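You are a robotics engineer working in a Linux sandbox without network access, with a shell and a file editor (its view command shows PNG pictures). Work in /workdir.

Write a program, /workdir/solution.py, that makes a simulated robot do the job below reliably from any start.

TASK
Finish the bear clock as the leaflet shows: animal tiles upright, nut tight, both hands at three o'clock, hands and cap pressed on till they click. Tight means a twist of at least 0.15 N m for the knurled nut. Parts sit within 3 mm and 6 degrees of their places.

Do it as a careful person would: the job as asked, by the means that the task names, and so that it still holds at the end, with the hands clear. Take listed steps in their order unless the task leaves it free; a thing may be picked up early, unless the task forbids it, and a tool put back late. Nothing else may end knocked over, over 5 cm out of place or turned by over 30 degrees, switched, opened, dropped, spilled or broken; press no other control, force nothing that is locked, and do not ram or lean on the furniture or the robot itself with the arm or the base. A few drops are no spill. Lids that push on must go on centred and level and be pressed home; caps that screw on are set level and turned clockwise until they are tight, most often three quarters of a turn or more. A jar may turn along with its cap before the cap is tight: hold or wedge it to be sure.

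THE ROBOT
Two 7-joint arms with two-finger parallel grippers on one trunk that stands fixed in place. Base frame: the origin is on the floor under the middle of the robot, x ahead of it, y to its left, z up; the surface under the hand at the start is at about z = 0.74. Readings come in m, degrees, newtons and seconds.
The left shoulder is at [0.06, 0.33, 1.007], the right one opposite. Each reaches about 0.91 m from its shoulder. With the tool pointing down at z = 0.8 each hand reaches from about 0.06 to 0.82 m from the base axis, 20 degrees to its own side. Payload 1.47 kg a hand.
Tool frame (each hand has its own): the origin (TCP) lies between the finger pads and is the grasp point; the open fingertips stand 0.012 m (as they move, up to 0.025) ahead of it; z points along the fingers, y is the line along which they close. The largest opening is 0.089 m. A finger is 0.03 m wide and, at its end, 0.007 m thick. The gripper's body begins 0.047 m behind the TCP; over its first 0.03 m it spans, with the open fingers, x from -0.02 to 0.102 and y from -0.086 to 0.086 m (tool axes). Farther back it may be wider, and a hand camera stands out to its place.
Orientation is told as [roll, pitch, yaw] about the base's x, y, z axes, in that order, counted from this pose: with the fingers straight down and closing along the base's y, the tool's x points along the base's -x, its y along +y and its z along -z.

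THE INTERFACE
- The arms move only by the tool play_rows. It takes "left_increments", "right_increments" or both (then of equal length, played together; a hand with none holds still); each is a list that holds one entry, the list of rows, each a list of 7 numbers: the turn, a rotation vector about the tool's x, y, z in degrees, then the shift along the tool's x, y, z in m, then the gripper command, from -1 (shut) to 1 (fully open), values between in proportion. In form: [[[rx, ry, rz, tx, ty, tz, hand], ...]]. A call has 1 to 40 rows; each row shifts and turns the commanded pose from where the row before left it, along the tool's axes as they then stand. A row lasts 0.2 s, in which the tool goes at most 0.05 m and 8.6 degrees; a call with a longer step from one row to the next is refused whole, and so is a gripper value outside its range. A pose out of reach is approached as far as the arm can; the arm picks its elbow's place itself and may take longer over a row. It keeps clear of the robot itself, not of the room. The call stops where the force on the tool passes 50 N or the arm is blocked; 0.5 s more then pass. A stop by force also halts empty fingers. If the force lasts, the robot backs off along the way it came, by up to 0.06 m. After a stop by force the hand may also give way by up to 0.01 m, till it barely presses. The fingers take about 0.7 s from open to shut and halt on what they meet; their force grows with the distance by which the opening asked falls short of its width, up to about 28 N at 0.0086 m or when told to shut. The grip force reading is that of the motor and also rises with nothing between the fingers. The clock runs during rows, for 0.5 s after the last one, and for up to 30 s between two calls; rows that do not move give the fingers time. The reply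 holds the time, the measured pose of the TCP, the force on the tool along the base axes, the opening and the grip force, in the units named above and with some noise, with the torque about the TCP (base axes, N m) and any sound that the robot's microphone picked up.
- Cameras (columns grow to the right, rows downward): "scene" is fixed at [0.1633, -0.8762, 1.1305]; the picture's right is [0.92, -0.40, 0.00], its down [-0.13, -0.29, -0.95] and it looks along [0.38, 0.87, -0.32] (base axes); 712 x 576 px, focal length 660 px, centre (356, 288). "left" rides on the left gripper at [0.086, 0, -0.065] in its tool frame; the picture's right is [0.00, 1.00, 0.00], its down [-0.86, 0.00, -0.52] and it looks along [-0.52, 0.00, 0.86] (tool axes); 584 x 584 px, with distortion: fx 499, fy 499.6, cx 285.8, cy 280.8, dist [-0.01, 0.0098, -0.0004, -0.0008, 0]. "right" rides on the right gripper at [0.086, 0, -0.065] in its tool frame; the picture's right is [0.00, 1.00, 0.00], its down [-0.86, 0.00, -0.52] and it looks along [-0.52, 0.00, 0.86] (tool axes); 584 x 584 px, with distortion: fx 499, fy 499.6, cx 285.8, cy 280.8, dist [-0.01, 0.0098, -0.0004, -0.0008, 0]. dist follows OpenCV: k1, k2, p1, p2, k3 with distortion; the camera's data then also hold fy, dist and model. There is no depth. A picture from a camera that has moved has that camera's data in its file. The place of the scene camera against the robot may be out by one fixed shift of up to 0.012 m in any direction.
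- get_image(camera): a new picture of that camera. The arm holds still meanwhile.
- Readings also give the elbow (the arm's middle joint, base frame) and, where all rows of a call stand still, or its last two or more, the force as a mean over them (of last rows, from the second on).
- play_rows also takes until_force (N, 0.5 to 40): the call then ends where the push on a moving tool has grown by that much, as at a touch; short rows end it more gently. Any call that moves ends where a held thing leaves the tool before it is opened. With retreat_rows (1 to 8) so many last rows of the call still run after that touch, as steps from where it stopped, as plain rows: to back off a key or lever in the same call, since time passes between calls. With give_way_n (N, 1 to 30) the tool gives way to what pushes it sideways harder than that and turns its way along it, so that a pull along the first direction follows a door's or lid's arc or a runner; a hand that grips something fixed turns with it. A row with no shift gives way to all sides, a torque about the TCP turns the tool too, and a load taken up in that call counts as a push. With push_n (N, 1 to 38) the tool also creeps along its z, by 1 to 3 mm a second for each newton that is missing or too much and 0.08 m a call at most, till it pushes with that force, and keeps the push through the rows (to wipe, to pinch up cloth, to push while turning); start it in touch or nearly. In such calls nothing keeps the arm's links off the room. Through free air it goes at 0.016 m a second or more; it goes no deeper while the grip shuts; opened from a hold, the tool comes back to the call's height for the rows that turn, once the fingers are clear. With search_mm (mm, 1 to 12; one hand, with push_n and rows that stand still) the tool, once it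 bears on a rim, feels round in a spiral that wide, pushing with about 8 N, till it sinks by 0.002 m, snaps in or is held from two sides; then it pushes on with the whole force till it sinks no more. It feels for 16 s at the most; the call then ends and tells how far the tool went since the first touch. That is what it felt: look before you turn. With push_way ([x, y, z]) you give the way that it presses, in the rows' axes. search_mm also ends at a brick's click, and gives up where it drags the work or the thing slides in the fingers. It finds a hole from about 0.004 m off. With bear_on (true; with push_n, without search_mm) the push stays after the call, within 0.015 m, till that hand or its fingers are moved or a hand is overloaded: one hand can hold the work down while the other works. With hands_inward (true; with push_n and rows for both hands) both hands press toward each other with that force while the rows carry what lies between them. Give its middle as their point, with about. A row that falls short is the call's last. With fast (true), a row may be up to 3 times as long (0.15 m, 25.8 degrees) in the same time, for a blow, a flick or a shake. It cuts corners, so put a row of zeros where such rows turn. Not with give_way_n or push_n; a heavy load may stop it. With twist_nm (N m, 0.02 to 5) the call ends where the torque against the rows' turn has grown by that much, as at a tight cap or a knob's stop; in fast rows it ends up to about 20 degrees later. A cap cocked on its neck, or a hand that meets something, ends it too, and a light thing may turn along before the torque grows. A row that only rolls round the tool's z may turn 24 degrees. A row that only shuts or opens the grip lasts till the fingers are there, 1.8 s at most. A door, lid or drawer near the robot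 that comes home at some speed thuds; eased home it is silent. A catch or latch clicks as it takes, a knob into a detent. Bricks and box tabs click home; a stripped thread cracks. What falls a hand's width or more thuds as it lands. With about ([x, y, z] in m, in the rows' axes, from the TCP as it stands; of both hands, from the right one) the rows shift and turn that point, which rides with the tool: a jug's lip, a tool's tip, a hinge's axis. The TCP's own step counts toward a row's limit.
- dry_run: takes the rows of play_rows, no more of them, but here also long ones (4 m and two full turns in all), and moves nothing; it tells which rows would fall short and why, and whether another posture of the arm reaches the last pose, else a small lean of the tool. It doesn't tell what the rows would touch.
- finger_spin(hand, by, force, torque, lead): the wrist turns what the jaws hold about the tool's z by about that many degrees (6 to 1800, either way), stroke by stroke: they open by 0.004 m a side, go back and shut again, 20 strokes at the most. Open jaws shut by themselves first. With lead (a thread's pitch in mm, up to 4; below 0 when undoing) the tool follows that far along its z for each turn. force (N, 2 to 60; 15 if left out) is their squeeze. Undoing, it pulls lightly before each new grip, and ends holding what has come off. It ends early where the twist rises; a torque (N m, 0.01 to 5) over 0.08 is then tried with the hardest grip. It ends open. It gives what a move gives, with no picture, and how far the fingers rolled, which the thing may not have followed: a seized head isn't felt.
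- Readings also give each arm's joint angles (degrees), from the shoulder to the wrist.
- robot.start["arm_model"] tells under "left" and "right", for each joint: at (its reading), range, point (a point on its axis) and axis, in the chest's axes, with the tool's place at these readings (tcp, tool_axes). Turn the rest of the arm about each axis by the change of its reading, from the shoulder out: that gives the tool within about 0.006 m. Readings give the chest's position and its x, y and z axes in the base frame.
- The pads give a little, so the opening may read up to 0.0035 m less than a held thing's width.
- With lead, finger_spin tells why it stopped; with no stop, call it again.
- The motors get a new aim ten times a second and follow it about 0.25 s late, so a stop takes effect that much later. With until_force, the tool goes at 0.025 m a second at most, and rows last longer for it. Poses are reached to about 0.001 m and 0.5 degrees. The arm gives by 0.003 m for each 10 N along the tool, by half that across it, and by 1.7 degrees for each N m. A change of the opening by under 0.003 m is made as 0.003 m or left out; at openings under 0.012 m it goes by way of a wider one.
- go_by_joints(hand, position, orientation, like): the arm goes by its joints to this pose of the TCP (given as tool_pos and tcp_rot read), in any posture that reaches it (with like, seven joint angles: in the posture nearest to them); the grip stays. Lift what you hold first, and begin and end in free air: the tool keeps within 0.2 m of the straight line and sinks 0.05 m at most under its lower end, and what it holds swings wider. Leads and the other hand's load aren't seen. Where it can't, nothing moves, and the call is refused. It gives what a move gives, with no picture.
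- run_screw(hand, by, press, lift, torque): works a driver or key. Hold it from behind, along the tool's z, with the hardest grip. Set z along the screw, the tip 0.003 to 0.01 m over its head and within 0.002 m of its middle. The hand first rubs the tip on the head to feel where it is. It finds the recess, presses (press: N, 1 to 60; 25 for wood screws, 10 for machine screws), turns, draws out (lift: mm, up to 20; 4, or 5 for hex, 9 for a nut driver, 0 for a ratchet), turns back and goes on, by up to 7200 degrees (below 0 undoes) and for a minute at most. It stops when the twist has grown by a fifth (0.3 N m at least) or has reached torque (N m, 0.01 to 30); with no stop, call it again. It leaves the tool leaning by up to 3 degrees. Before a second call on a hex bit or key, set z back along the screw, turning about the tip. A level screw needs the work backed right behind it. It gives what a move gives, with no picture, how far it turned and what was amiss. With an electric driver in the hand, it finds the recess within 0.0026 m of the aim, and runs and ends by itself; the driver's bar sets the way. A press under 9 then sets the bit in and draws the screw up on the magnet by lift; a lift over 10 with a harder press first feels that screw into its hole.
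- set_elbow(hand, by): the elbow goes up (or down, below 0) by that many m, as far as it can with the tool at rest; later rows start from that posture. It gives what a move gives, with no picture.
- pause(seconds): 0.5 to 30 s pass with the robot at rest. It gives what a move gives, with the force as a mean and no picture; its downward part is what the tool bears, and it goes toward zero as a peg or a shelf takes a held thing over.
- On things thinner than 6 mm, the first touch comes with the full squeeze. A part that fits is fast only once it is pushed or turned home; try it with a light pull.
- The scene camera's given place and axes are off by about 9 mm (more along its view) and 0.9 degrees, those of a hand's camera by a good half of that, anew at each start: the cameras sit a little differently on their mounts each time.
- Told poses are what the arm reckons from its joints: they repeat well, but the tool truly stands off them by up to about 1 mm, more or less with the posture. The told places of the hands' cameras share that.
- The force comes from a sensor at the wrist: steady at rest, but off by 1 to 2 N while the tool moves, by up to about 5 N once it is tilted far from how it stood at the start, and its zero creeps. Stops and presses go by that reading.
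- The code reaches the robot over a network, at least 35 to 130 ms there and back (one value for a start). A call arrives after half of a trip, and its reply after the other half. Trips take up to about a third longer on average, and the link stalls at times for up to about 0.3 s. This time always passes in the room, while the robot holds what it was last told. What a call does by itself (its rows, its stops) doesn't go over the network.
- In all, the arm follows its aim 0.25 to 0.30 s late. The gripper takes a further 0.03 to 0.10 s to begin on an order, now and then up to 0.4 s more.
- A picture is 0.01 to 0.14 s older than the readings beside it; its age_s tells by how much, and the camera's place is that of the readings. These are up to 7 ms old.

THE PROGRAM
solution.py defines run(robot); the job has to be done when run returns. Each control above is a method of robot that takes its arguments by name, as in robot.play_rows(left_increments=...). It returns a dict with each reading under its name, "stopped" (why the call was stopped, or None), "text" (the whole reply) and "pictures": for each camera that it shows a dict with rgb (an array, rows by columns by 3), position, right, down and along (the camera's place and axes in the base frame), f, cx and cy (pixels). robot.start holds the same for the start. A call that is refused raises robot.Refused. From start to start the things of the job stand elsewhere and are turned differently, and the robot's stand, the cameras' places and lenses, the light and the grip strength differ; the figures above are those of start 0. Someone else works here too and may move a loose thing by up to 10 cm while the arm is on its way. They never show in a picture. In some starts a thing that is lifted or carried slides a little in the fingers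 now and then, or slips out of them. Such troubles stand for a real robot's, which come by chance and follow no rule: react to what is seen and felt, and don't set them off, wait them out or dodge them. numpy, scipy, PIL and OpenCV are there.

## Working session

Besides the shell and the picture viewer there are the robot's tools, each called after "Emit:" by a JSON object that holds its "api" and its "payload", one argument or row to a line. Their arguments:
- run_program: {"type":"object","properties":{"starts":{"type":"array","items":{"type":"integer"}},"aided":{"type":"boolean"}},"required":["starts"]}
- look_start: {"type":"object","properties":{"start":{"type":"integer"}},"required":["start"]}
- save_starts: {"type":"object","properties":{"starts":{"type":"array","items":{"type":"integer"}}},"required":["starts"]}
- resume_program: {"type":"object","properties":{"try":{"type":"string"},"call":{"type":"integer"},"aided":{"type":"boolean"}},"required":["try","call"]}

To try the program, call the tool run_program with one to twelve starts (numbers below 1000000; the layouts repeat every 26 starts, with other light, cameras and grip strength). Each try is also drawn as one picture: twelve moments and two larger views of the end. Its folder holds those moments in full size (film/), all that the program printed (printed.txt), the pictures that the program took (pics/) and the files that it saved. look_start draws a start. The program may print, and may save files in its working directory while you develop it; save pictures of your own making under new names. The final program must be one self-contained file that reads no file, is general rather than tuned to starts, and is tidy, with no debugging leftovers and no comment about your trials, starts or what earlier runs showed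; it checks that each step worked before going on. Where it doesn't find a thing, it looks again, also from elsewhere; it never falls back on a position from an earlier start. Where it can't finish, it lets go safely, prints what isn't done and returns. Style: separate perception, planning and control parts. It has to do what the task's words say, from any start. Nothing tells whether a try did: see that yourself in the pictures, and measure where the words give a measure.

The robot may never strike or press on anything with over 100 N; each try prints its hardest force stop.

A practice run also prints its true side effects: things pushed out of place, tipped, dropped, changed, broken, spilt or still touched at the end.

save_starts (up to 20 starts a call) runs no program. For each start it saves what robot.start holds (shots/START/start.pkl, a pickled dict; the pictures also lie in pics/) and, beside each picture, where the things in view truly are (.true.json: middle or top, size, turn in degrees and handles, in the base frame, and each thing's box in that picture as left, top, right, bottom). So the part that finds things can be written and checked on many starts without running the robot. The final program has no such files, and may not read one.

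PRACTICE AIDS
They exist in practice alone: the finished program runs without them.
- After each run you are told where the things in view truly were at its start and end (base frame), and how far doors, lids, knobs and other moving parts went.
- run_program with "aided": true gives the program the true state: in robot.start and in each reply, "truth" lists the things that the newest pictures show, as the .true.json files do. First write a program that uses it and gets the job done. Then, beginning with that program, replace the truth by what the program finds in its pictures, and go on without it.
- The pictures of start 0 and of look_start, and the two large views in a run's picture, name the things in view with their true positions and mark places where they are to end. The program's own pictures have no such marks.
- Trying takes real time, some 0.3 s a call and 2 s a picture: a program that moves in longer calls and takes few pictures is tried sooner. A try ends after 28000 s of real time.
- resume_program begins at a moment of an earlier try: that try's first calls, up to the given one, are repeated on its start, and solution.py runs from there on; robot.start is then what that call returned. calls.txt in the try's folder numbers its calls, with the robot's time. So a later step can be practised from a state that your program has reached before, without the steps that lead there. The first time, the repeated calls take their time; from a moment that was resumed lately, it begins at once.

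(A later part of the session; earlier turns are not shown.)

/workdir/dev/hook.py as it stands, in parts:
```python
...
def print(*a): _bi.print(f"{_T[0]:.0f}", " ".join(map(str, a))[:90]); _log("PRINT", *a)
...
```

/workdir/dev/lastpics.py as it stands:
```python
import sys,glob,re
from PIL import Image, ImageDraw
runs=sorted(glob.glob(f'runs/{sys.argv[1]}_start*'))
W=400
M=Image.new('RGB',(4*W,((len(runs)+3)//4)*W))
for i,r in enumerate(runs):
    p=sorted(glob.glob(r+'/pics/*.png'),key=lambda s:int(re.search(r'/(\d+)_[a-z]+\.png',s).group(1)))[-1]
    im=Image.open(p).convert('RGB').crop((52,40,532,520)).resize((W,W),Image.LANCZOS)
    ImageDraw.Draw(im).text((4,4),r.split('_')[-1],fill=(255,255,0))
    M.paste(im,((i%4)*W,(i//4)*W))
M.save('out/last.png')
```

View /workdir/out/last.png

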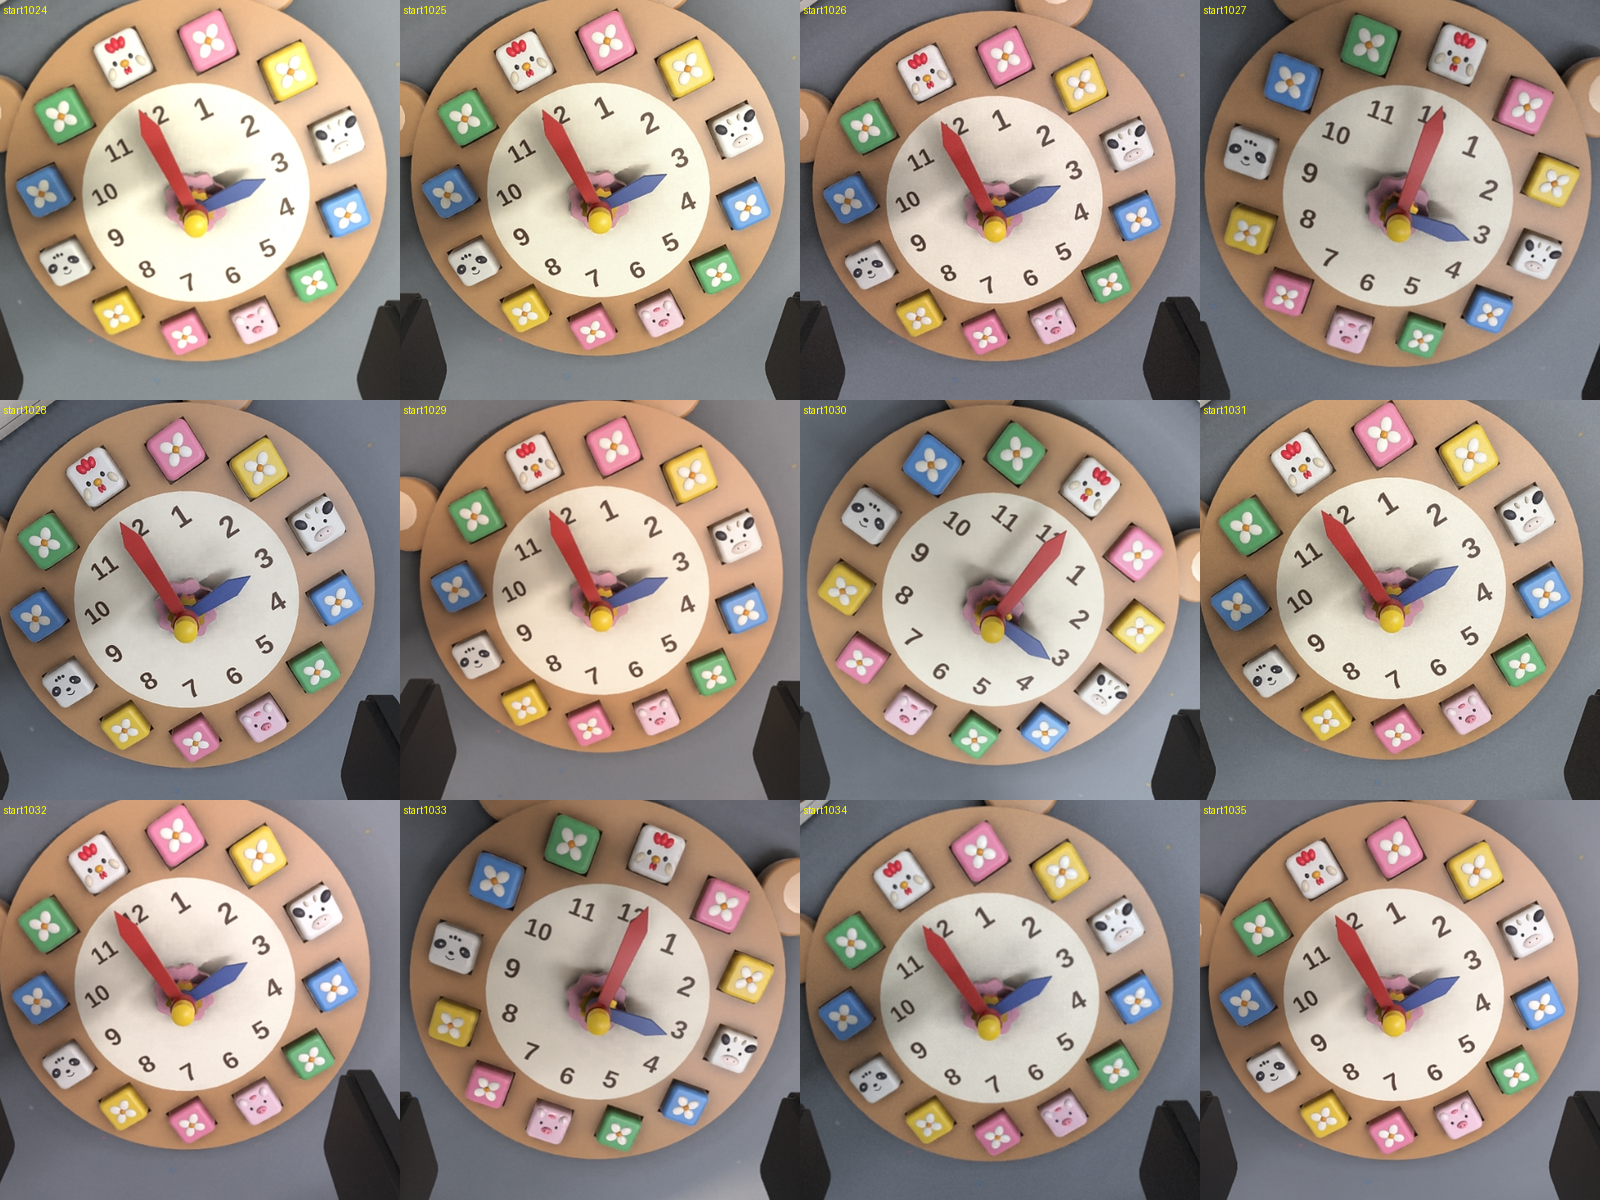

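Emit:
{"api": "run_program", "payload": {
  "starts": [1036,1037,1038,1039,2002,2003,2004,2005,2006,2007,2008,2009]
}}

```text
start 1036: the program ran to its end; ended at 638 s after 326 calls; force stops 0; side effects: none; picture: runs/036_start1036/film.png
truly, at the start (base frame, m): cow hour tile middle [0.489, 0.168, 0.747], turned -111.0 degrees; flower tile middle [0.464, -0.123, 0.747], turned 129.0 degrees; flower tile middle [0.561, 0.207, 0.747], turned 166.0 degrees; hen hour tile middle [0.583, -0.165, 0.747], turned 71.0 degrees; flower tile middle [0.702, 0.176, 0.747], turned -104.0 degrees; piglet hour tile middle [0.616, -0.223, 0.747], turned -93.0 degrees; flower tile middle [0.566, 0.268, 0.747], turned 126.0 degrees; flower tile middle [0.673, -0.22, 0.747], turned -118.0 degrees; panda hour tile middle [0.769, 0.21, 0.747], turned 45.0 degrees; flower tile middle [0.785, -0.173, 0.747], turned 22.0 degrees; flower tile middle [0.656, 0.279, 0.747], turned 126.0 degrees; flower tile middle [0.785, -0.289, 0.747], turned 169.0 degrees; rosette middle [0.708, 0.392, 0.744], turned -45.0 degrees; knurled nut middle [0.627, 0.373, 0.746], turned 79.0 degrees; short clock hand middle [0.435, -0.259, 0.745], turned 67.0 degrees; long clock hand middle [0.665, -0.392, 0.745], turned 152.0 degrees
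truly, at the end (base frame, m): cow hour tile middle [0.683, -0.095, 0.772], turned -90.0 degrees; flower tile middle [0.631, -0.081, 0.772], turned 89.0 degrees; flower tile middle [0.593, 0.062, 0.772], turned -180.0 degrees; hen hour tile middle [0.788, 0.01, 0.772], turned -90.0 degrees; flower tile middle [0.631, 0.101, 0.772], turned -90.0 degrees; piglet hour tile middle [0.579, 0.01, 0.772], turned -90.0 degrees; flower tile middle [0.592, -0.043, 0.772], turned 90.0 degrees; flower tile middle [0.735, -0.081, 0.772], turned -90.0 degrees; panda hour tile middle [0.684, 0.115, 0.772], turned -90.0 degrees; flower tile middle [0.774, -0.043, 0.772], turned 0.0 degrees; flower tile middle [0.736, 0.1, 0.772], turned 90.0 degrees; flower tile middle [0.774, 0.062, 0.772], turned 90.0 degrees; rosette middle [0.683, 0.009, 0.774], turned -90.0 degrees; knurled nut middle [0.683, 0.01, 0.785], turned 35.0 degrees; short clock hand middle [0.684, -0.011, 0.797], turned -89.0 degrees; long clock hand middle [0.716, 0.009, 0.808], turned -92.0 degrees
short hand: the fingers closed to 0 mm
The clock is finished.

start 1037: the program ran to its end; ended at 912 s after 438 calls; force stops 0; side effects: none; picture: runs/036_start1037/film.png
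truly, at the start (base frame, m): cow hour tile middle [0.57, 0.123, 0.747], turned -85.0 degrees; flower tile middle [0.566, -0.213, 0.747], turned -170.0 degrees; flower tile middle [0.529, 0.203, 0.747], turned 134.0 degrees; hen hour tile middle [0.461, -0.335, 0.747], turned -176.0 degrees; flower tile middle [0.804, 0.153, 0.747], turned -88.0 degrees; piglet hour tile middle [0.654, -0.254, 0.747], turned -82.0 degrees; flower tile middle [0.634, 0.158, 0.747], turned -108.0 degrees; flower tile middle [0.586, -0.339, 0.747], turned 6.0 degrees; panda hour tile middle [0.738, 0.147, 0.747], turned -60.0 degrees; flower tile middle [0.74, -0.261, 0.747], turned 109.0 degrees; flower tile middle [0.766, 0.251, 0.747], turned -131.0 degrees; flower tile middle [0.802, -0.315, 0.747], turned 26.0 degrees; rosette middle [0.672, 0.286, 0.744], turned -58.0 degrees; knurled nut middle [0.832, 0.382, 0.746], turned 109.0 degrees; short clock hand middle [0.579, -0.451, 0.745], turned 34.0 degrees; long clock hand middle [0.667, -0.449, 0.745], turned -6.0 degrees
truly, at the end (base frame, m): cow hour tile middle [0.683, -0.146, 0.772], turned -90.0 degrees; flower tile middle [0.631, -0.133, 0.772], turned -180.0 degrees; flower tile middle [0.592, 0.011, 0.772], turned 90.0 degrees; hen hour tile middle [0.787, -0.042, 0.772], turned -90.0 degrees; flower tile middle [0.63, 0.049, 0.772], turned -90.0 degrees; piglet hour tile middle [0.578, -0.042, 0.772], turned -90.0 degrees; flower tile middle [0.736, -0.132, 0.772], turned 0.0 degrees; panda hour tile middle [0.683, 0.064, 0.772], turned -90.0 degrees; flower tile middle [0.774, -0.095, 0.772], turned -180.0 degrees; flower tile middle [0.735, 0.049, 0.772], turned 179.0 degrees; flower tile middle [0.774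, 0.011, 0.772], turned 90.0 degrees; rosette middle [0.683, -0.043, 0.774], turned -91.0 degrees; knurled nut middle [0.683, -0.042, 0.785], turned 10.0 degrees; short clock hand middle [0.683, -0.063, 0.797], turned -90.0 degrees; long clock hand middle [0.716, -0.041, 0.808], turned -89.0 degrees; centre cap middle [0.683, -0.042, 0.819], turned -7.0 degrees
knurled nut: it no longer lies as it did
knurled nut: it no longer lies as it did
The clock is finished.

start 1038: the program ran to its end; ended at 614 s after 296 calls; force stops 0; side effects: none; picture: runs/036_start1038/film.png
truly, at the start (base frame, m): cow hour tile middle [0.388, 0.024, 0.747], turned -144.0 degrees; flower tile middle [0.433, -0.26, 0.747], turned -89.0 degrees; flower tile middle [0.514, 0.102, 0.747], turned -68.0 degrees; hen hour tile middle [0.563, -0.294, 0.747], turned 179.0 degrees; flower tile middle [0.627, 0.078, 0.747], turned -58.0 degrees; piglet hour tile middle [0.608, -0.273, 0.747], turned 177.0 degrees; flower tile middle [0.582, 0.209, 0.747], turned 152.0 degrees; flower tile middle [0.504, -0.275, 0.747], turned -15.0 degrees; panda hour tile middle [0.636, 0.154, 0.747], turned 18.0 degrees; flower tile middle [0.718, -0.301, 0.747], turned 80.0 degrees; flower tile middle [0.728, 0.116, 0.747], turned -6.0 degrees; flower tile middle [0.664, -0.301, 0.747], turned 114.0 degrees; rosette middle [0.429, 0.239, 0.744], turned 48.0 degrees; knurled nut middle [0.507, 0.226, 0.746], turned -84.0 degrees; short clock hand middle [0.623, -0.431, 0.745], turned -95.0 degrees; long clock hand middle [0.714, -0.443, 0.745], turned 145.0 degrees
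truly, at the end (base frame, m): cow hour tile middle [0.583, -0.197, 0.772], turned -90.0 degrees; flower tile middle [0.53, -0.183, 0.772], turned -89.0 degrees; flower tile middle [0.491, -0.04, 0.772], turned -90.0 degrees; hen hour tile middle [0.688, -0.091, 0.772], turned -90.0 degrees; flower tile middle [0.53, -0.001, 0.772], turned -90.0 degrees; piglet hour tile middle [0.476, -0.092, 0.772], turned -90.0 degrees; flower tile middle [0.673, -0.039, 0.772], turned 91.0 degrees; flower tile middle [0.635, -0.183, 0.772], turned 1.0 degrees; panda hour tile middle [0.582, 0.013, 0.772], turned -90.0 degrees; flower tile middle [0.674, -0.144, 0.772], turned 90.0 degrees; flower tile middle [0.635, -0.001, 0.772], turned 0.0 degrees; flower tile middle [0.491, -0.144, 0.772], turned -180.0 degrees; rosette middle [0.582, -0.092, 0.774], turned 45.0 degrees; knurled nut middle [0.582, -0.092, 0.785], turned -147.0 degrees; short clock hand middle [0.582, -0.113, 0.797], turned -90.0 degrees; long clock hand middle [0.615, -0.092, 0.808], turned -90.0 degrees
The clock is finished.

start 1039: the program ran to its end; ended at 651 s after 347 calls; force stops 0; side effects: none; picture: runs/036_start1039/film.png
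truly, at the start (base frame, m): cow hour tile middle [0.533, 0.205, 0.747], turned -102.0 degrees; flower tile middle [0.516, -0.077, 0.747], turned -91.0 degrees; flower tile middle [0.566, 0.308, 0.747], turned -127.0 degrees; hen hour tile middle [0.514, -0.193, 0.747], turned -81.0 degrees; flower tile middle [0.702, 0.214, 0.747], turned 121.0 degrees; piglet hour tile middle [0.619, -0.218, 0.747], turned 64.0 degrees; flower tile middle [0.626, 0.217, 0.747], turned -88.0 degrees; flower tile middle [0.657, -0.297, 0.747], turned 83.0 degrees; panda hour tile middle [0.768, 0.21, 0.747], turned -44.0 degrees; flower tile middle [0.689, -0.165, 0.747], turned 94.0 degrees; flower tile middle [0.849, 0.306, 0.747], turned 53.0 degrees; flower tile middle [0.774, -0.176, 0.747], turned 163.0 degrees; rosette middle [0.77, 0.338, 0.744], turned -79.0 degrees; knurled nut middle [0.647, 0.435, 0.746], turned -1.0 degrees; short clock hand middle [0.514, -0.266, 0.745], turned -99.0 degrees; long clock hand middle [0.763, -0.294, 0.745], turned -7.0 degrees
truly, at the end (base frame, m): cow hour tile middle [0.683, -0.096, 0.772], turned -90.0 degrees; flower tile middle [0.631, -0.082, 0.772], turned -90.0 degrees; flower tile middle [0.593, 0.062, 0.772], turned -180.0 degrees; hen hour tile middle [0.788, 0.009, 0.772], turned -90.0 degrees; flower tile middle [0.63, 0.1, 0.772], turned 90.0 degrees; piglet hour tile middle [0.578, 0.01, 0.772], turned -90.0 degrees; flower tile middle [0.592, -0.043, 0.772], turned -90.0 degrees; flower tile middle [0.735, -0.082, 0.772], turned 90.0 degrees; panda hour tile middle [0.683, 0.114, 0.772], turned -90.0 degrees; flower tile middle [0.774, -0.043, 0.772], turned 180.0 degrees; flower tile middle [0.736, 0.1, 0.772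], turned 0.0 degrees; flower tile middle [0.774, 0.061, 0.772], turned -180.0 degrees; rosette middle [0.683, 0.01, 0.774], turned -90.0 degrees; knurled nut middle [0.683, 0.009, 0.785], turned -48.0 degrees; short clock hand middle [0.683, -0.012, 0.797], turned -90.0 degrees; long clock hand middle [0.716, 0.01, 0.808], turned -89.0 degrees
panda tile: the fingers closed to 0 mm
cap: it has slid in the fingers
The clock is finished.

start 2002: the program ran to its end; ended at 816 s after 384 calls; force stops 0; side effects: none; picture: runs/036_start2002/film.png
truly, at the start (base frame, m): cow hour tile middle [0.575, 0.173, 0.747], turned -2.0 degrees; flower tile middle [0.457, -0.069, 0.747], turned -120.0 degrees; flower tile middle [0.442, 0.177, 0.747], turned -118.0 degrees; hen hour tile middle [0.509, -0.258, 0.747], turned -179.0 degrees; flower tile middle [0.508, 0.255, 0.747], turned -86.0 degrees; piglet hour tile middle [0.565, -0.209, 0.747], turned -86.0 degrees; flower tile middle [0.643, 0.35, 0.747], turned -49.0 degrees; flower tile middle [0.622, -0.205, 0.747], turned 162.0 degrees; panda hour tile middle [0.712, 0.205, 0.747], turned -118.0 degrees; flower tile middle [0.681, -0.184, 0.747], turned -75.0 degrees; flower tile middle [0.631, 0.239, 0.747], turned -101.0 degrees; flower tile middle [0.79, -0.303, 0.747], turned -151.0 degrees; rosette middle [0.409, 0.305, 0.744], turned 23.0 degrees; knurled nut middle [0.694, 0.402, 0.746], turned -102.0 degrees; short clock hand middle [0.547, -0.392, 0.745], turned 119.0 degrees; long clock hand middle [0.568, -0.333, 0.745], turned 83.0 degrees
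truly, at the end (base frame, m): cow hour tile middle [0.631, -0.096, 0.772], turned -90.0 degrees; flower tile middle [0.578, -0.082, 0.772], turned -90.0 degrees; flower tile middle [0.54, 0.062, 0.772], turned -90.0 degrees; hen hour tile middle [0.736, 0.009, 0.772], turned -90.0 degrees; flower tile middle [0.579, 0.1, 0.772], turned -90.0 degrees; piglet hour tile middle [0.526, 0.009, 0.772], turned -90.0 degrees; flower tile middle [0.54, -0.043, 0.772], turned -90.0 degrees; flower tile middle [0.684, -0.081, 0.772], turned -179.0 degrees; panda hour tile middle [0.631, 0.114, 0.772], turned -90.0 degrees; flower tile middle [0.722, -0.043, 0.772], turned -91.0 degrees; flower tile middle [0.684, 0.1, 0.772], turned -90.0 degrees; flower tile middle [0.723, 0.062, 0.772], turned -90.0 degrees; rosette middle [0.63, 0.01, 0.774], turned 0.0 degrees; knurled nut middle [0.631, 0.009, 0.785], turned -175.0 degrees; short clock hand middle [0.631, -0.012, 0.797], turned -91.0 degrees; long clock hand middle [0.664, 0.009, 0.808], turned -91.0 degrees
short hand: it does not sit in its place
The clock is finished.

start 2003: the program ran to its end; ended at 655 s after 343 calls; force stops 0; side effects: none; picture: runs/036_start2003/film.png
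truly, at the start (base frame, m): cow hour tile middle [0.484, 0.317, 0.747], turned 32.0 degrees; flower tile middle [0.628, -0.138, 0.747], turned -176.0 degrees; flower tile middle [0.569, 0.423, 0.747], turned 0.0 degrees; hen hour tile middle [0.389, -0.123, 0.747], turned -176.0 degrees; flower tile middle [0.557, 0.324, 0.747], turned 7.0 degrees; piglet hour tile middle [0.49, -0.1, 0.747], turned 71.0 degrees; flower tile middle [0.637, 0.409, 0.747], turned -84.0 degrees; flower tile middle [0.546, -0.154, 0.747], turned -57.0 degrees; panda hour tile middle [0.647, 0.353, 0.747], turned 52.0 degrees; flower tile middle [0.703, -0.077, 0.747], turned 158.0 degrees; flower tile middle [0.735, 0.308, 0.747], turned 139.0 degrees; flower tile middle [0.684, -0.173, 0.747], turned -143.0 degrees; rosette middle [0.407, 0.417, 0.744], turned 46.0 degrees; knurled nut middle [0.49, 0.57, 0.746], turned 7.0 degrees; short clock hand middle [0.564, -0.249, 0.745], turned 50.0 degrees; long clock hand middle [0.635, -0.333, 0.745], turned -166.0 degrees
truly, at the end (base frame, m): cow hour tile middle [0.583, 0.003, 0.772], turned -90.0 degrees; flower tile middle [0.53, 0.017, 0.772], turned -180.0 degrees; flower tile middle [0.491, 0.16, 0.772], turned 0.0 degrees; hen hour tile middle [0.688, 0.108, 0.772], turned -90.0 degrees; flower tile middle [0.529, 0.199, 0.772], turned 0.0 degrees; piglet hour tile middle [0.477, 0.107, 0.772], turned -90.0 degrees; flower tile middle [0.673, 0.161, 0.772], turned -90.0 degrees; flower tile middle [0.635, 0.016, 0.772], turned 0.0 degrees; panda hour tile middle [0.583, 0.212, 0.772], turned -90.0 degrees; flower tile middle [0.674, 0.055, 0.772], turned -180.0 degrees; flower tile middle [0.635, 0.199, 0.772], turned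 90.0 degrees; flower tile middle [0.492, 0.055, 0.772], turned -90.0 degrees; rosette middle [0.583, 0.108, 0.774], turned 0.0 degrees; knurled nut middle [0.582, 0.108, 0.785], turned -81.0 degrees; short clock hand middle [0.583, 0.087, 0.797], turned -90.0 degrees; long clock hand middle [0.615, 0.108, 0.808], turned -89.0 degrees
short hand: it has slid in the fingers
long hand: it has slid in the fingers
The clock is finished.

start 2004: the program ran to its end; ended at 839 s after 337 calls; force stops 0; side effects: none; picture: runs/036_start2004/film.png
truly, at the start (base frame, m): cow hour tile middle [0.529, 0.294, 0.747], turned 18.0 degrees; flower tile middle [0.444, -0.19, 0.747], turned 18.0 degrees; flower tile middle [0.442, 0.325, 0.747], turned 88.0 degrees; hen hour tile middle [0.566, -0.139, 0.747], turned -123.0 degrees; flower tile middle [0.73, 0.313, 0.747], turned -104.0 degrees; piglet hour tile middle [0.633, -0.119, 0.747], turned -75.0 degrees; flower tile middle [0.659, 0.253, 0.747], turned -25.0 degrees; flower tile middle [0.565, -0.219, 0.747], turned 68.0 degrees; panda hour tile middle [0.6, 0.269, 0.747], turned 132.0 degrees; flower tile middle [0.698, -0.12, 0.747], turned -117.0 degrees; flower tile middle [0.659, 0.314, 0.747], turned -100.0 degrees; flower tile middle [0.666, -0.22, 0.747], turned -122.0 degrees; rosette middle [0.641, 0.395, 0.744], turned 48.0 degrees; knurled nut middle [0.679, 0.482, 0.746], turned -145.0 degrees; short clock hand middle [0.489, -0.261, 0.745], turned -137.0 degrees; long clock hand middle [0.828, -0.255, 0.745], turned -55.0 degrees
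truly, at the end (base frame, m): cow hour tile middle [0.627, -0.044, 0.772], turned -91.0 degrees; flower tile middle [0.576, -0.028, 0.772], turned -1.0 degrees; flower tile middle [0.54, 0.116, 0.772], turned 90.0 degrees; hen hour tile middle [0.735, 0.06, 0.772], turned -91.0 degrees; flower tile middle [0.579, 0.153, 0.772], turned -91.0 degrees; piglet hour tile middle [0.525, 0.063, 0.772], turned -91.0 degrees; flower tile middle [0.722, 0.113, 0.772], turned 0.0 degrees; flower tile middle [0.68, -0.03, 0.772], turned 89.0 degrees; panda hour tile middle [0.631, 0.167, 0.772], turned -91.0 degrees; flower tile middle [0.719, 0.007, 0.772], turned -91.0 degrees; flower tile middle [0.684, 0.151, 0.772], turned -91.0 degrees; flower tile middle [0.537, 0.01, 0.772], turned -91.0 degrees; rosette middle [0.63, 0.061, 0.774], turned -1.0 degrees; knurled nut middle [0.629, 0.061, 0.785], turned 153.0 degrees; short clock hand middle [0.629, 0.04, 0.797], turned -92.0 degrees; long clock hand middle [0.662, 0.06, 0.808], turned -92.0 degrees
knurled nut: it does not get tight
The clock is finished.

start 2005: the program ran to its end; ended at 564 s after 281 calls; force stops 0; side effects: none; picture: runs/036_start2005/film.png
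truly, at the start (base frame, m): cow hour tile middle [0.502, 0.129, 0.747], turned -157.0 degrees; flower tile middle [0.503, -0.276, 0.747], turned 140.0 degrees; flower tile middle [0.372, 0.091, 0.747], turned 180.0 degrees; hen hour tile middle [0.575, -0.352, 0.747], turned 163.0 degrees; flower tile middle [0.668, 0.137, 0.747], turned -8.0 degrees; piglet hour tile middle [0.644, -0.217, 0.747], turned -172.0 degrees; flower tile middle [0.564, 0.136, 0.747], turned -153.0 degrees; flower tile middle [0.621, -0.288, 0.747], turned -79.0 degrees; panda hour tile middle [0.728, 0.172, 0.747], turned 101.0 degrees; flower tile middle [0.804, -0.242, 0.747], turned -41.0 degrees; flower tile middle [0.763, 0.252, 0.747], turned -67.0 degrees; flower tile middle [0.708, -0.249, 0.747], turned -97.0 degrees; rosette middle [0.627, 0.397, 0.744], turned -64.0 degrees; knurled nut middle [0.579, 0.269, 0.746], turned 91.0 degrees; short clock hand middle [0.437, -0.374, 0.745], turned -61.0 degrees; long clock hand middle [0.678, -0.487, 0.745], turned 156.0 degrees
truly, at the end (base frame, m): cow hour tile middle [0.633, -0.147, 0.772], turned -90.0 degrees; flower tile middle [0.58, -0.132, 0.772], turned -180.0 degrees; flower tile middle [0.542, 0.011, 0.772], turned 180.0 degrees; hen hour tile middle [0.739, -0.042, 0.772], turned -90.0 degrees; flower tile middle [0.581, 0.05, 0.772], turned 0.0 degrees; piglet hour tile middle [0.528, -0.041, 0.772], turned -90.0 degrees; flower tile middle [0.724, 0.011, 0.772], turned -180.0 degrees; flower tile middle [0.686, -0.132, 0.772], turned -90.0 degrees; panda hour tile middle [0.633, 0.063, 0.772], turned -90.0 degrees; flower tile middle [0.724, -0.094, 0.772], turned 0.0 degrees; flower tile middle [0.686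, 0.049, 0.772], turned -90.0 degrees; flower tile middle [0.542, -0.093, 0.772], turned -90.0 degrees; rosette middle [0.633, -0.042, 0.774], turned -90.0 degrees; knurled nut middle [0.633, -0.041, 0.785], turned 33.0 degrees; short clock hand middle [0.633, -0.062, 0.797], turned -90.0 degrees; long clock hand middle [0.666, -0.042, 0.808], turned -91.0 degrees
The clock is finished.

start 2006: the program ran to its end; ended at 577 s after 297 calls; force stops 0; side effects: none; picture: runs/036_start2006/film.png
truly, at the start (base frame, m): cow hour tile middle [0.494, 0.197, 0.747], turned 29.0 degrees; flower tile middle [0.468, 0.006, 0.747], turned 80.0 degrees; flower tile middle [0.564, 0.308, 0.747], turned -80.0 degrees; hen hour tile middle [0.463, -0.097, 0.747], turned 112.0 degrees; flower tile middle [0.63, 0.291, 0.747], turned 69.0 degrees; piglet hour tile middle [0.646, -0.084, 0.747], turned -80.0 degrees; flower tile middle [0.639, 0.387, 0.747], turned 86.0 degrees; flower tile middle [0.575, -0.13, 0.747], turned -14.0 degrees; panda hour tile middle [0.756, 0.332, 0.747], turned -67.0 degrees; flower tile middle [0.841, -0.117, 0.747], turned -7.0 degrees; flower tile middle [0.838, 0.463, 0.747], turned 67.0 degrees; flower tile middle [0.717, -0.128, 0.747], turned -92.0 degrees; rosette middle [0.823, 0.305, 0.744], turned -73.0 degrees; knurled nut middle [0.769, 0.386, 0.746], turned -154.0 degrees; short clock hand middle [0.531, -0.175, 0.745], turned -9.0 degrees; long clock hand middle [0.745, -0.283, 0.745], turned -161.0 degrees
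truly, at the end (base frame, m): cow hour tile middle [0.684, 0.004, 0.772], turned -90.0 degrees; flower tile middle [0.631, 0.018, 0.772], turned 90.0 degrees; flower tile middle [0.593, 0.161, 0.772], turned -90.0 degrees; hen hour tile middle [0.788, 0.108, 0.772], turned -90.0 degrees; flower tile middle [0.631, 0.2, 0.772], turned 90.0 degrees; piglet hour tile middle [0.578, 0.109, 0.772], turned -90.0 degrees; flower tile middle [0.774, 0.161, 0.772], turned 90.0 degrees; flower tile middle [0.736, 0.017, 0.772], turned 0.0 degrees; panda hour tile middle [0.684, 0.213, 0.772], turned -90.0 degrees; flower tile middle [0.774, 0.056, 0.772], turned 0.0 degrees; flower tile middle [0.736, 0.2, 0.772], turned 0.0 degrees; flower tile middle [0.592, 0.056, 0.772], turned -90.0 degrees; rosette middle [0.683, 0.109, 0.774], turned -90.0 degrees; knurled nut middle [0.683, 0.109, 0.785], turned 155.0 degrees; short clock hand middle [0.683, 0.088, 0.797], turned -91.0 degrees; long clock hand middle [0.716, 0.109, 0.808], turned -89.0 degrees
The clock is finished.

start 2007: the program ran to its end; ended at 911 s after 452 calls; force stops 0; side effects: none; picture: runs/036_start2007/film.png
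truly, at the start (base frame, m): cow hour tile middle [0.482, 0.125, 0.747], turned -81.0 degrees; flower tile middle [0.463, -0.132, 0.747], turned -150.0 degrees; flower tile middle [0.547, 0.227, 0.747], turned -159.0 degrees; hen hour tile middle [0.499, -0.256, 0.747], turned 22.0 degrees; flower tile middle [0.748, 0.253, 0.747], turned 132.0 degrees; piglet hour tile middle [0.75, -0.159, 0.747], turned -35.0 degrees; flower tile middle [0.655, 0.288, 0.747], turned -13.0 degrees; flower tile middle [0.618, -0.122, 0.747], turned 120.0 degrees; panda hour tile middle [0.812, 0.229, 0.747], turned -127.0 degrees; flower tile middle [0.702, -0.214, 0.747], turned 152.0 degrees; flower tile middle [0.736, 0.352, 0.747], turned -165.0 degrees; flower tile middle [0.843, -0.236, 0.747], turned 74.0 degrees; rosette middle [0.432, 0.42, 0.744], turned -176.0 degrees; knurled nut middle [0.682, 0.417, 0.746], turned -43.0 degrees; short clock hand middle [0.708, -0.348, 0.745], turned 114.0 degrees; long clock hand middle [0.848, -0.313, 0.745], turned 144.0 degrees
truly, at the end (base frame, m): cow hour tile middle [0.682, -0.045, 0.772], turned -90.0 degrees; flower tile middle [0.63, -0.031, 0.772], turned -180.0 degrees; flower tile middle [0.592, 0.112, 0.772], turned 180.0 degrees; hen hour tile middle [0.788, 0.06, 0.772], turned -90.0 degrees; flower tile middle [0.63, 0.151, 0.772], turned 89.0 degrees; piglet hour tile middle [0.577, 0.059, 0.772], turned -90.0 degrees; flower tile middle [0.592, 0.007, 0.772], turned 0.0 degrees; flower tile middle [0.734, -0.032, 0.772], turned 90.0 degrees; panda hour tile middle [0.683, 0.164, 0.772], turned -90.0 degrees; flower tile middle [0.773, 0.006, 0.772], turned -180.0 degrees; flower tile middle [0.735, 0.15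, 0.772], turned 180.0 degrees; flower tile middle [0.773, 0.111, 0.772], turned 90.0 degrees; rosette middle [0.683, 0.059, 0.774], turned 135.0 degrees; knurled nut middle [0.682, 0.059, 0.785], turned -85.0 degrees; short clock hand middle [0.683, 0.038, 0.797], turned -89.0 degrees; long clock hand middle [0.715, 0.059, 0.808], turned -89.0 degrees
rosette: it has slid in the fingers
hen tile: it has slid in the fingers
long hand: it has slid in the fingers
The clock is finished.

start 2008: the program ran to its end; ended at 699 s after 344 calls; force stops 0; side effects: none; picture: runs/036_start2008/film.png
truly, at the start (base frame, m): cow hour tile middle [0.503, 0.215, 0.747], turned 5.0 degrees; flower tile middle [0.656, -0.063, 0.747], turned 121.0 degrees; flower tile middle [0.597, 0.421, 0.747], turned 88.0 degrees; hen hour tile middle [0.548, -0.103, 0.747], turned 148.0 degrees; flower tile middle [0.668, 0.295, 0.747], turned 28.0 degrees; piglet hour tile middle [0.715, -0.084, 0.747], turned -147.0 degrees; flower tile middle [0.57, 0.345, 0.747], turned 35.0 degrees; flower tile middle [0.585, -0.18, 0.747], turned -50.0 degrees; panda hour tile middle [0.802, 0.298, 0.747], turned -67.0 degrees; flower tile middle [0.802, -0.112, 0.747], turned -40.0 degrees; flower tile middle [0.741, 0.309, 0.747], turned -81.0 degrees; flower tile middle [0.641, -0.15, 0.747], turned -102.0 degrees; rosette middle [0.679, 0.378, 0.744], turned 120.0 degrees; knurled nut middle [0.652, 0.523, 0.746], turned 166.0 degrees; short clock hand middle [0.635, -0.245, 0.745], turned 99.0 degrees; long clock hand middle [0.719, -0.165, 0.745], turned -12.0 degrees
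truly, at the end (base frame, m): cow hour tile middle [0.683, 0.003, 0.772], turned -90.0 degrees; flower tile middle [0.631, 0.018, 0.772], turned 90.0 degrees; flower tile middle [0.592, 0.161, 0.772], turned 90.0 degrees; hen hour tile middle [0.788, 0.108, 0.772], turned -90.0 degrees; flower tile middle [0.631, 0.199, 0.772], turned 0.0 degrees; piglet hour tile middle [0.578, 0.108, 0.772], turned -90.0 degrees; flower tile middle [0.774, 0.161, 0.772], turned 90.0 degrees; flower tile middle [0.736, 0.017, 0.772], turned 0.0 degrees; panda hour tile middle [0.683, 0.213, 0.772], turned -90.0 degrees; flower tile middle [0.773, 0.056, 0.772], turned -90.0 degrees; flower tile middle [0.736, 0.199, 0.772], turned -90.0 degrees; flower tile middle [0.592, 0.056, 0.772], turned -90.0 degrees; rosette middle [0.682, 0.109, 0.774], turned 90.0 degrees; knurled nut middle [0.683, 0.108, 0.785], turned 98.0 degrees; short clock hand middle [0.683, 0.087, 0.797], turned -90.0 degrees; long clock hand middle [0.716, 0.108, 0.808], turned -91.0 degrees
rosette: it has slid in the fingers
short hand: it slipped out of the fingers
The clock is finished.

start 2009: the program ran to its end; ended at 869 s after 413 calls; force stops 0; side effects: none; picture: runs/036_start2009/film.png
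truly, at the start (base frame, m): cow hour tile middle [0.512, 0.069, 0.747], turned -120.0 degrees; flower tile middle [0.512, -0.163, 0.747], turned -171.0 degrees; flower tile middle [0.575, 0.24, 0.747], turned -27.0 degrees; hen hour tile middle [0.531, -0.258, 0.747], turned -86.0 degrees; flower tile middle [0.653, 0.136, 0.747], turned -63.0 degrees; piglet hour tile middle [0.659, -0.212, 0.747], turned -65.0 degrees; flower tile middle [0.559, 0.166, 0.747], turned -111.0 degrees; flower tile middle [0.682, -0.308, 0.747], turned -55.0 degrees; panda hour tile middle [0.735, 0.132, 0.747], turned -118.0 degrees; flower tile middle [0.738, -0.229, 0.747], turned 60.0 degrees; flower tile middle [0.839, 0.21, 0.747], turned -165.0 degrees; flower tile middle [0.794, -0.245, 0.747], turned -28.0 degrees; rosette middle [0.586, 0.409, 0.744], turned -136.0 degrees; knurled nut middle [0.727, 0.406, 0.746], turned 24.0 degrees; short clock hand middle [0.475, -0.43, 0.745], turned -69.0 degrees; long clock hand middle [0.622, -0.401, 0.745], turned 133.0 degrees
truly, at the end (base frame, m): cow hour tile middle [0.682, -0.147, 0.772], turned -90.0 degrees; flower tile middle [0.63, -0.132, 0.772], turned -179.0 degrees; flower tile middle [0.591, 0.011, 0.772], turned -90.0 degrees; hen hour tile middle [0.788, -0.041, 0.772], turned -90.0 degrees; flower tile middle [0.63, 0.049, 0.772], turned -90.0 degrees; piglet hour tile middle [0.578, -0.041, 0.772], turned -90.0 degrees; flower tile middle [0.591, -0.094, 0.772], turned -90.0 degrees; flower tile middle [0.735, -0.133, 0.772], turned 0.0 degrees; panda hour tile middle [0.682, 0.064, 0.772], turned -90.0 degrees; flower tile middle [0.774, -0.093, 0.772], turned 90.0 degrees; flower tile middle [0.735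, 0.049, 0.772], turned -180.0 degrees; flower tile middle [0.773, 0.011, 0.772], turned 0.0 degrees; rosette middle [0.683, -0.041, 0.774], turned -180.0 degrees; knurled nut middle [0.682, -0.042, 0.785], turned -55.0 degrees; short clock hand middle [0.682, -0.063, 0.797], turned -90.0 degrees; long clock hand middle [0.715, -0.041, 0.808], turned -89.0 degrees
pink flower tile: the fingers closed to 0 mm
The clock is finished.
```

```bash
cd /workdir && md5sum solution.py dev/final_2.py; sed -n 1,40p solution.py; grep -n -i "trial\|earlier run\|practice\|aided\|truth\|todo\|xxx\|hack\|batch\|start[0-9 ]" solution.py; grep -n "^import\|^from" solution.py; grep -n "print(" solution.py
```

```text
9dda5deb2951d08b4d2eeb1b66871eab  solution.py
9dda5deb2951d08b4d2eeb1b66871eab  dev/final_2.py
"""Assemble the bear clock as its leaflet shows.

Order of work: rosette, knurled nut, animal tiles, flower tiles, short hand, long hand, cap.
The hand cameras are calibrated on the clock's dial. Each part is looked at before it is grasped, in the fingers, and
in its place; after a trouble it is laid down or found again, and the step starts anew.

The file has five sections: geometry, models, perception, planning, and control.
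Poses are 4x4 matrices in the base frame, lengths are in metres and angles in degrees.
"""
from collections import namedtuple
from contextlib import suppress
from dataclasses import dataclass, field, replace
from functools import lru_cache
from itertools import product, takewhile

import cv2
import numpy as np
from scipy.ndimage import gaussian_filter1d
from scipy.optimize import least_squares
from scipy.spatial.transform import Rotation

MM = 0.001


class Trouble(Exception):
    """A step did not work; the message says what was seen or felt."""


# ======================================================================================
# Geometry
# ======================================================================================

def frame(position=(0, 0, 0), rotation=np.eye(3)):
    pose = np.eye(4)
    pose[:3, :3] = rotation
    pose[:3, 3] = position
    return pose


def turn(axis, degrees):
151:        start = apply(local, eye)
1020:        for start in starts():
1237:    """Postures that lead from the tool pose start to goal, as low as the obstacles allow, or None."""
1502:        start = link.robot.start
10:from collections import namedtuple
11:from contextlib import suppress
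12:from dataclasses import dataclass, field, replace
13:from functools import lru_cache
14:from itertools import product, takewhile
16:import cv2
17:import numpy as np
18:from scipy.ndimage import gaussian_filter1d
19:from scipy.optimize import least_squares
20:from scipy.spatial.transform import Rotation
1646:            print(f"A view is left out: {trouble}")
1901:                print(f"{step.kind.name}: {trouble}")
1918:                print(f"{step.kind.name}: {trouble}")
1943:        print("Stopped:", trouble)
1948:    print("Not done: " + ", ".join(step.kind.name for step in undone) if undone else "The clock is finished.")
```

```bash
cd /workdir && python dev/lastpics.py 036; grep -n -B8 -A3 finger_spin runs/036_start2004/calls.txt | cut -c1-200 | head -120; for d in runs/035_* runs/036_*; do echo -n "$(basename $d): "; grep -c finger_spin $d/calls.txt; done; grep -n "def spin" -A22 solution.py
```

```text
49-49 82.3 s get_image
50-50 84.1 s play_rows
51-51 85.5 s play_rows
52-52 86.7 s play_rows
53-53 92.7 s play_rows
54-54 92.8 s get_image
55-55 93.8 s play_rows
56-56 98.6 s play_rows
57:57 160.9 s finger_spin
58:58 219.7 s finger_spin
59:59 235.7 s finger_spin
60:60 309.4 s finger_spin
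61:61 369.2 s finger_spin
62:62 433.2 s finger_spin
63-63 434.2 s play_rows
64-64 435.4 s play_rows
65-65 436.8 s play_rows
--
76-76 459.9 s play_rows
77-77 461.2 s go_by_joints
78-78 461.2 s get_image
79-79 462.2 s play_rows
80-80 463.6 s play_rows
81-81 464.6 s play_rows
82-82 465.8 s play_rows
83-83 466.5 s play_rows
84:84 481.7 s finger_spin
85-85 482.7 s play_rows
86-86 483.9 s play_rows
87-87 483.9 s get_image
035_start1024: 3
035_start1025: 2
035_start1026: 3
035_start1027: 2
035_start1028: 2
035_start1029: 2
035_start1030: 3
035_start1031: 3
035_start1032: 3
035_start1033: 3
035_start1034: 3
035_start1035: 2
036_start1036: 3
036_start1037: 3
036_start1038: 3
036_start1039: 3
036_start2002: 3
036_start2003: 3
036_start2004: 7
036_start2005: 3
036_start2006: 2
036_start2007: 3
036_start2008: 3
036_start2009: 3
1573:    def spin(self, degrees, twist, pitch):
1574-        """Screw on what the fingers hold; they end open. Tells whether it has taken the twist."""
1575-        reply = self.link.call("finger_spin", hand=self.name, by=degrees, force=15, torque=twist, lead=pitch)
1576-        self.aim, self.jaw = self.pose, self.opening
1577-        return "torque" in str(reply["stopped"])
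1578-
1579-    def set_jaw(self, opening):
1580-        if abs(opening - self.jaw) > MM:
1581-            self.jaw = opening
1582-            self.play([self.aim])
1583-
1584-    def swing(self, posture):
1585-        """Go by the joints to a posture."""
1586-        pose = self.chain.forward(np.array([posture]))[0][0]
1587-        angles = Rotation.from_matrix(pose[:3, :3] @ FINGERS_DOWN).as_euler("xyz", degrees=True)
1588-        stopped = self.link.call("go_by_joints", hand=self.name, position=pose[:3, 3].tolist(),
1589-                                 orientation=angles.tolist(), like=np.asarray(posture).tolist())["stopped"]
1590-        self.aim = self.pose if stopped else pose
1591-        if stopped:
1592-            raise Trouble(f"the {self.name} arm stopped on its way: {stopped}")
1593-
1594-    def go_to_rest(self):
1595-        """From any posture: bring the elbow upright, away from the walls, and then draw the hand back."""
```

View /workdir/out/last.png

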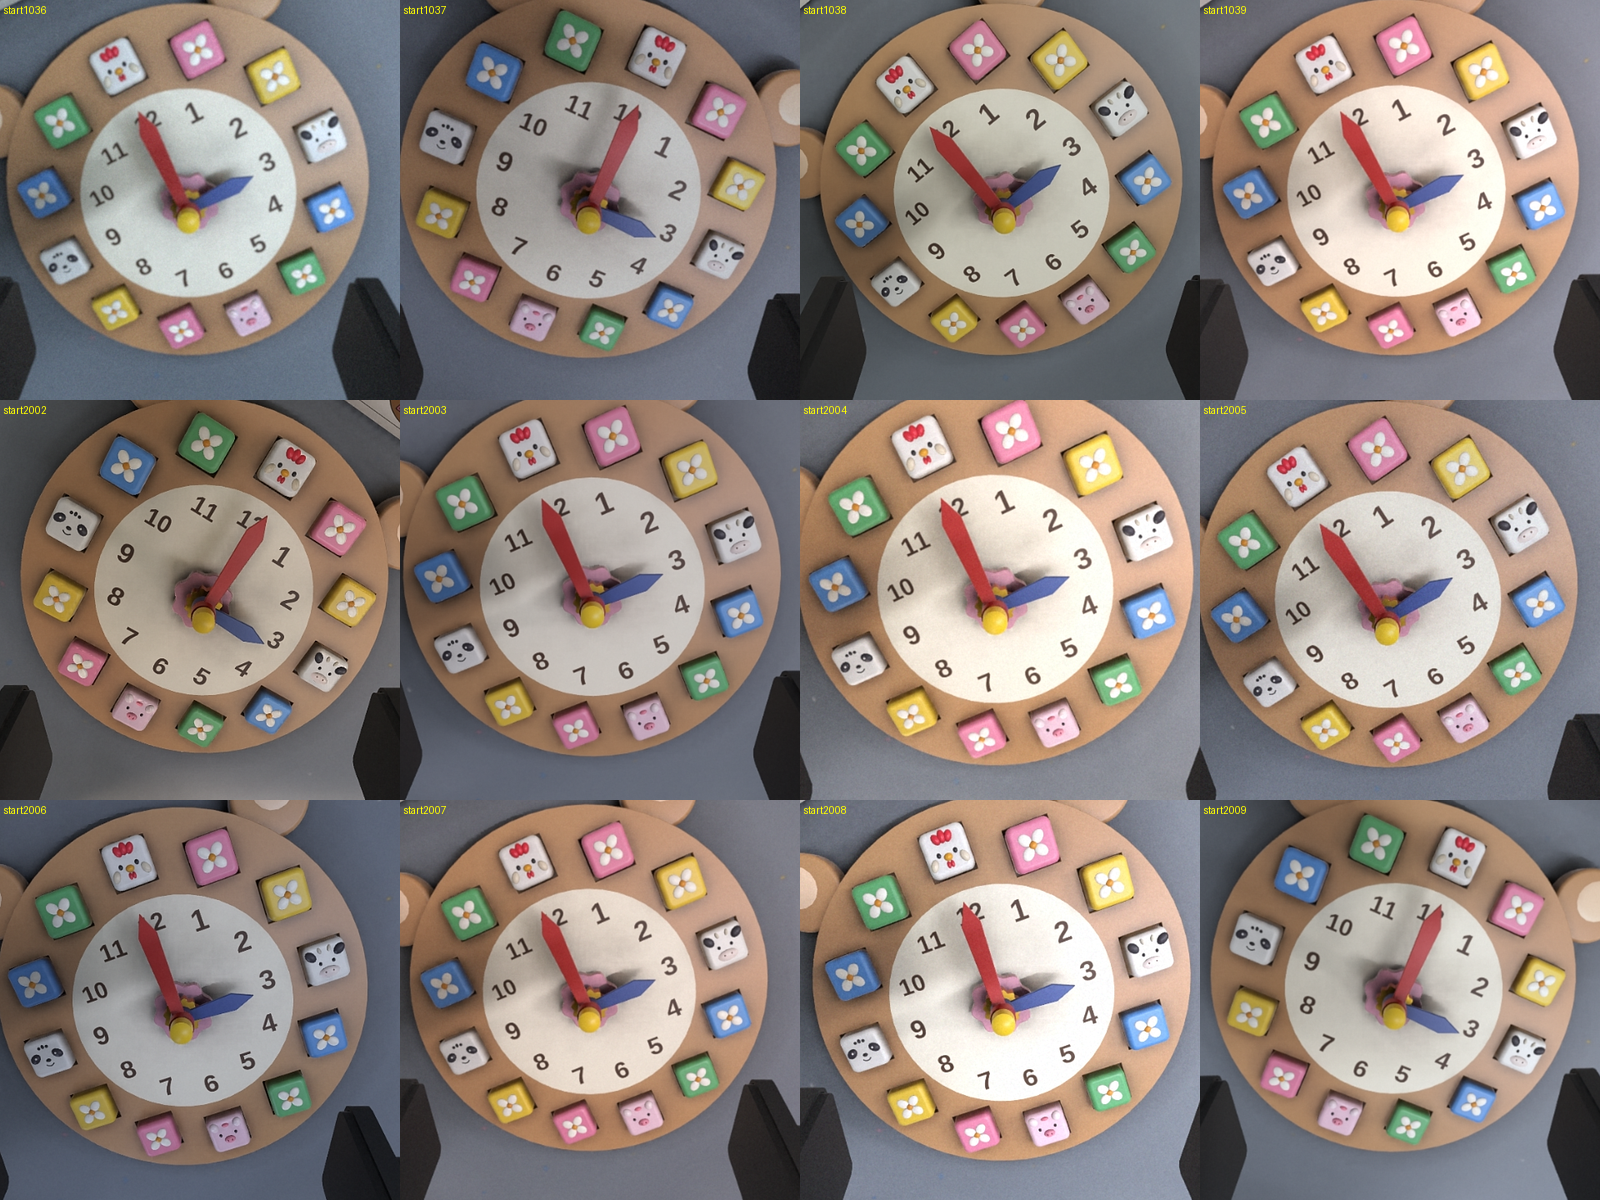

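```bash
cd /workdir && cat > solution.py <<'E'
def run(robot):
    s = robot.start
    print("stopped:", s["stopped"])
    print(s["text"][:1500])
E
```

```text
(no output)
```

Emit:
{"api": "resume_program", "payload": {
  "try": "036_start2004",
  "call": 59
}}

```text
start 2004: the program ran to its end; ended at 236 s after 0 calls; force stops 0; side effects: bc face is still touched; picture: runs/037_start2004/film.png
truly, at the start (base frame, m): cow hour tile middle [0.529, 0.294, 0.747], turned 18.0 degrees; flower tile middle [0.444, -0.19, 0.747], turned 18.0 degrees; flower tile middle [0.442, 0.325, 0.747], turned 88.0 degrees; hen hour tile middle [0.566, -0.139, 0.747], turned -123.0 degrees; flower tile middle [0.73, 0.313, 0.747], turned -104.0 degrees; piglet hour tile middle [0.633, -0.119, 0.747], turned -75.0 degrees; flower tile middle [0.659, 0.253, 0.747], turned -25.0 degrees; flower tile middle [0.565, -0.219, 0.747], turned 68.0 degrees; panda hour tile middle [0.6, 0.269, 0.747], turned 132.0 degrees; flower tile middle [0.698, -0.12, 0.747], turned -117.0 degrees; flower tile middle [0.659, 0.314, 0.747], turned -100.0 degrees; flower tile middle [0.666, -0.22, 0.747], turned -122.0 degrees; rosette middle [0.641, 0.395, 0.744], turned 48.0 degrees; knurled nut middle [0.679, 0.482, 0.746], turned -145.0 degrees; short clock hand middle [0.489, -0.261, 0.745], turned -137.0 degrees; long clock hand middle [0.828, -0.255, 0.745], turned -55.0 degrees
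truly, at the end (base frame, m): cow hour tile middle [0.529, 0.294, 0.747], turned 18.0 degrees; flower tile middle [0.442, 0.325, 0.747], turned 88.0 degrees; flower tile middle [0.73, 0.313, 0.747], turned -104.0 degrees; flower tile middle [0.659, 0.253, 0.747], turned -25.0 degrees; flower tile middle [0.565, -0.219, 0.747], turned 68.0 degrees; panda hour tile middle [0.6, 0.269, 0.747], turned 132.0 degrees; flower tile middle [0.698, -0.12, 0.747], turned -117.0 degrees; flower tile middle [0.659, 0.314, 0.747], turned -100.0 degrees; flower tile middle [0.666, -0.22, 0.747], turned -122.0 degrees; rosette middle [0.633, 0.058, 0.774], turned 0.0 degrees; knurled nut middle [0.633, 0.058, 0.785], turned -70.0 degrees; long clock hand middle [0.828, -0.255, 0.745], turned -55.0 degrees; centre cap middle [0.807, 0.425, 0.746], turned 63.0 degrees; bear clock face middle [0.636, 0.058, 0.779], turned -90.0 degrees; leaflet middle [0.916, 0.031, 0.873], turned -86.0 degrees
stopped: the grip shut on nothing
t: 235.7
left_tool_pos: [0.6349, 0.0577, 0.8169]
left_tcp_rot: [0.6, 0.1, 155.3]
left_force: [0.2, -0.3, 0.5]
left_mean force: [0.45, -0.64, 1.8]
left_moment: [-0.01, -0.11, 0.0]
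left_width: 0.0055
left_finger_force: 27.3
left_joint angles: [20.5, 41.5, 6.3, 82.9, -4.3, 55.7, 2.9]
left_elbow: [0.2768, 0.243, 1.1921]
right_tool_pos: [0.3201, -0.3398, 1.03]
right_tcp_rot: [-0.1, -0.1, -179.9]
right_force: [-0.3, 0.1, -0.1]
right_mean force: [-0.18, 0.29, -0.04]
right_moment: [-0.02, -0.05, -0.01]
right_width: 0.0889
right_finger_force: 0.1
right_joint angles: [-2.0, -44.0, -0.2, 143.1, -0.1, 81.0, -2.2]
right_elbow: [-0.106, -0.325, 1.2542]
chest position: [-0.0001, 0.0, 1.0071]
chest axes: [[1.0, 0.0, 0.0], [0.0, 1.0, 0.0], [0.0, 0.0, 1.0]]
fingers rolled: 0.0
strokes: 0
stopped: the grip shut on nothing
```

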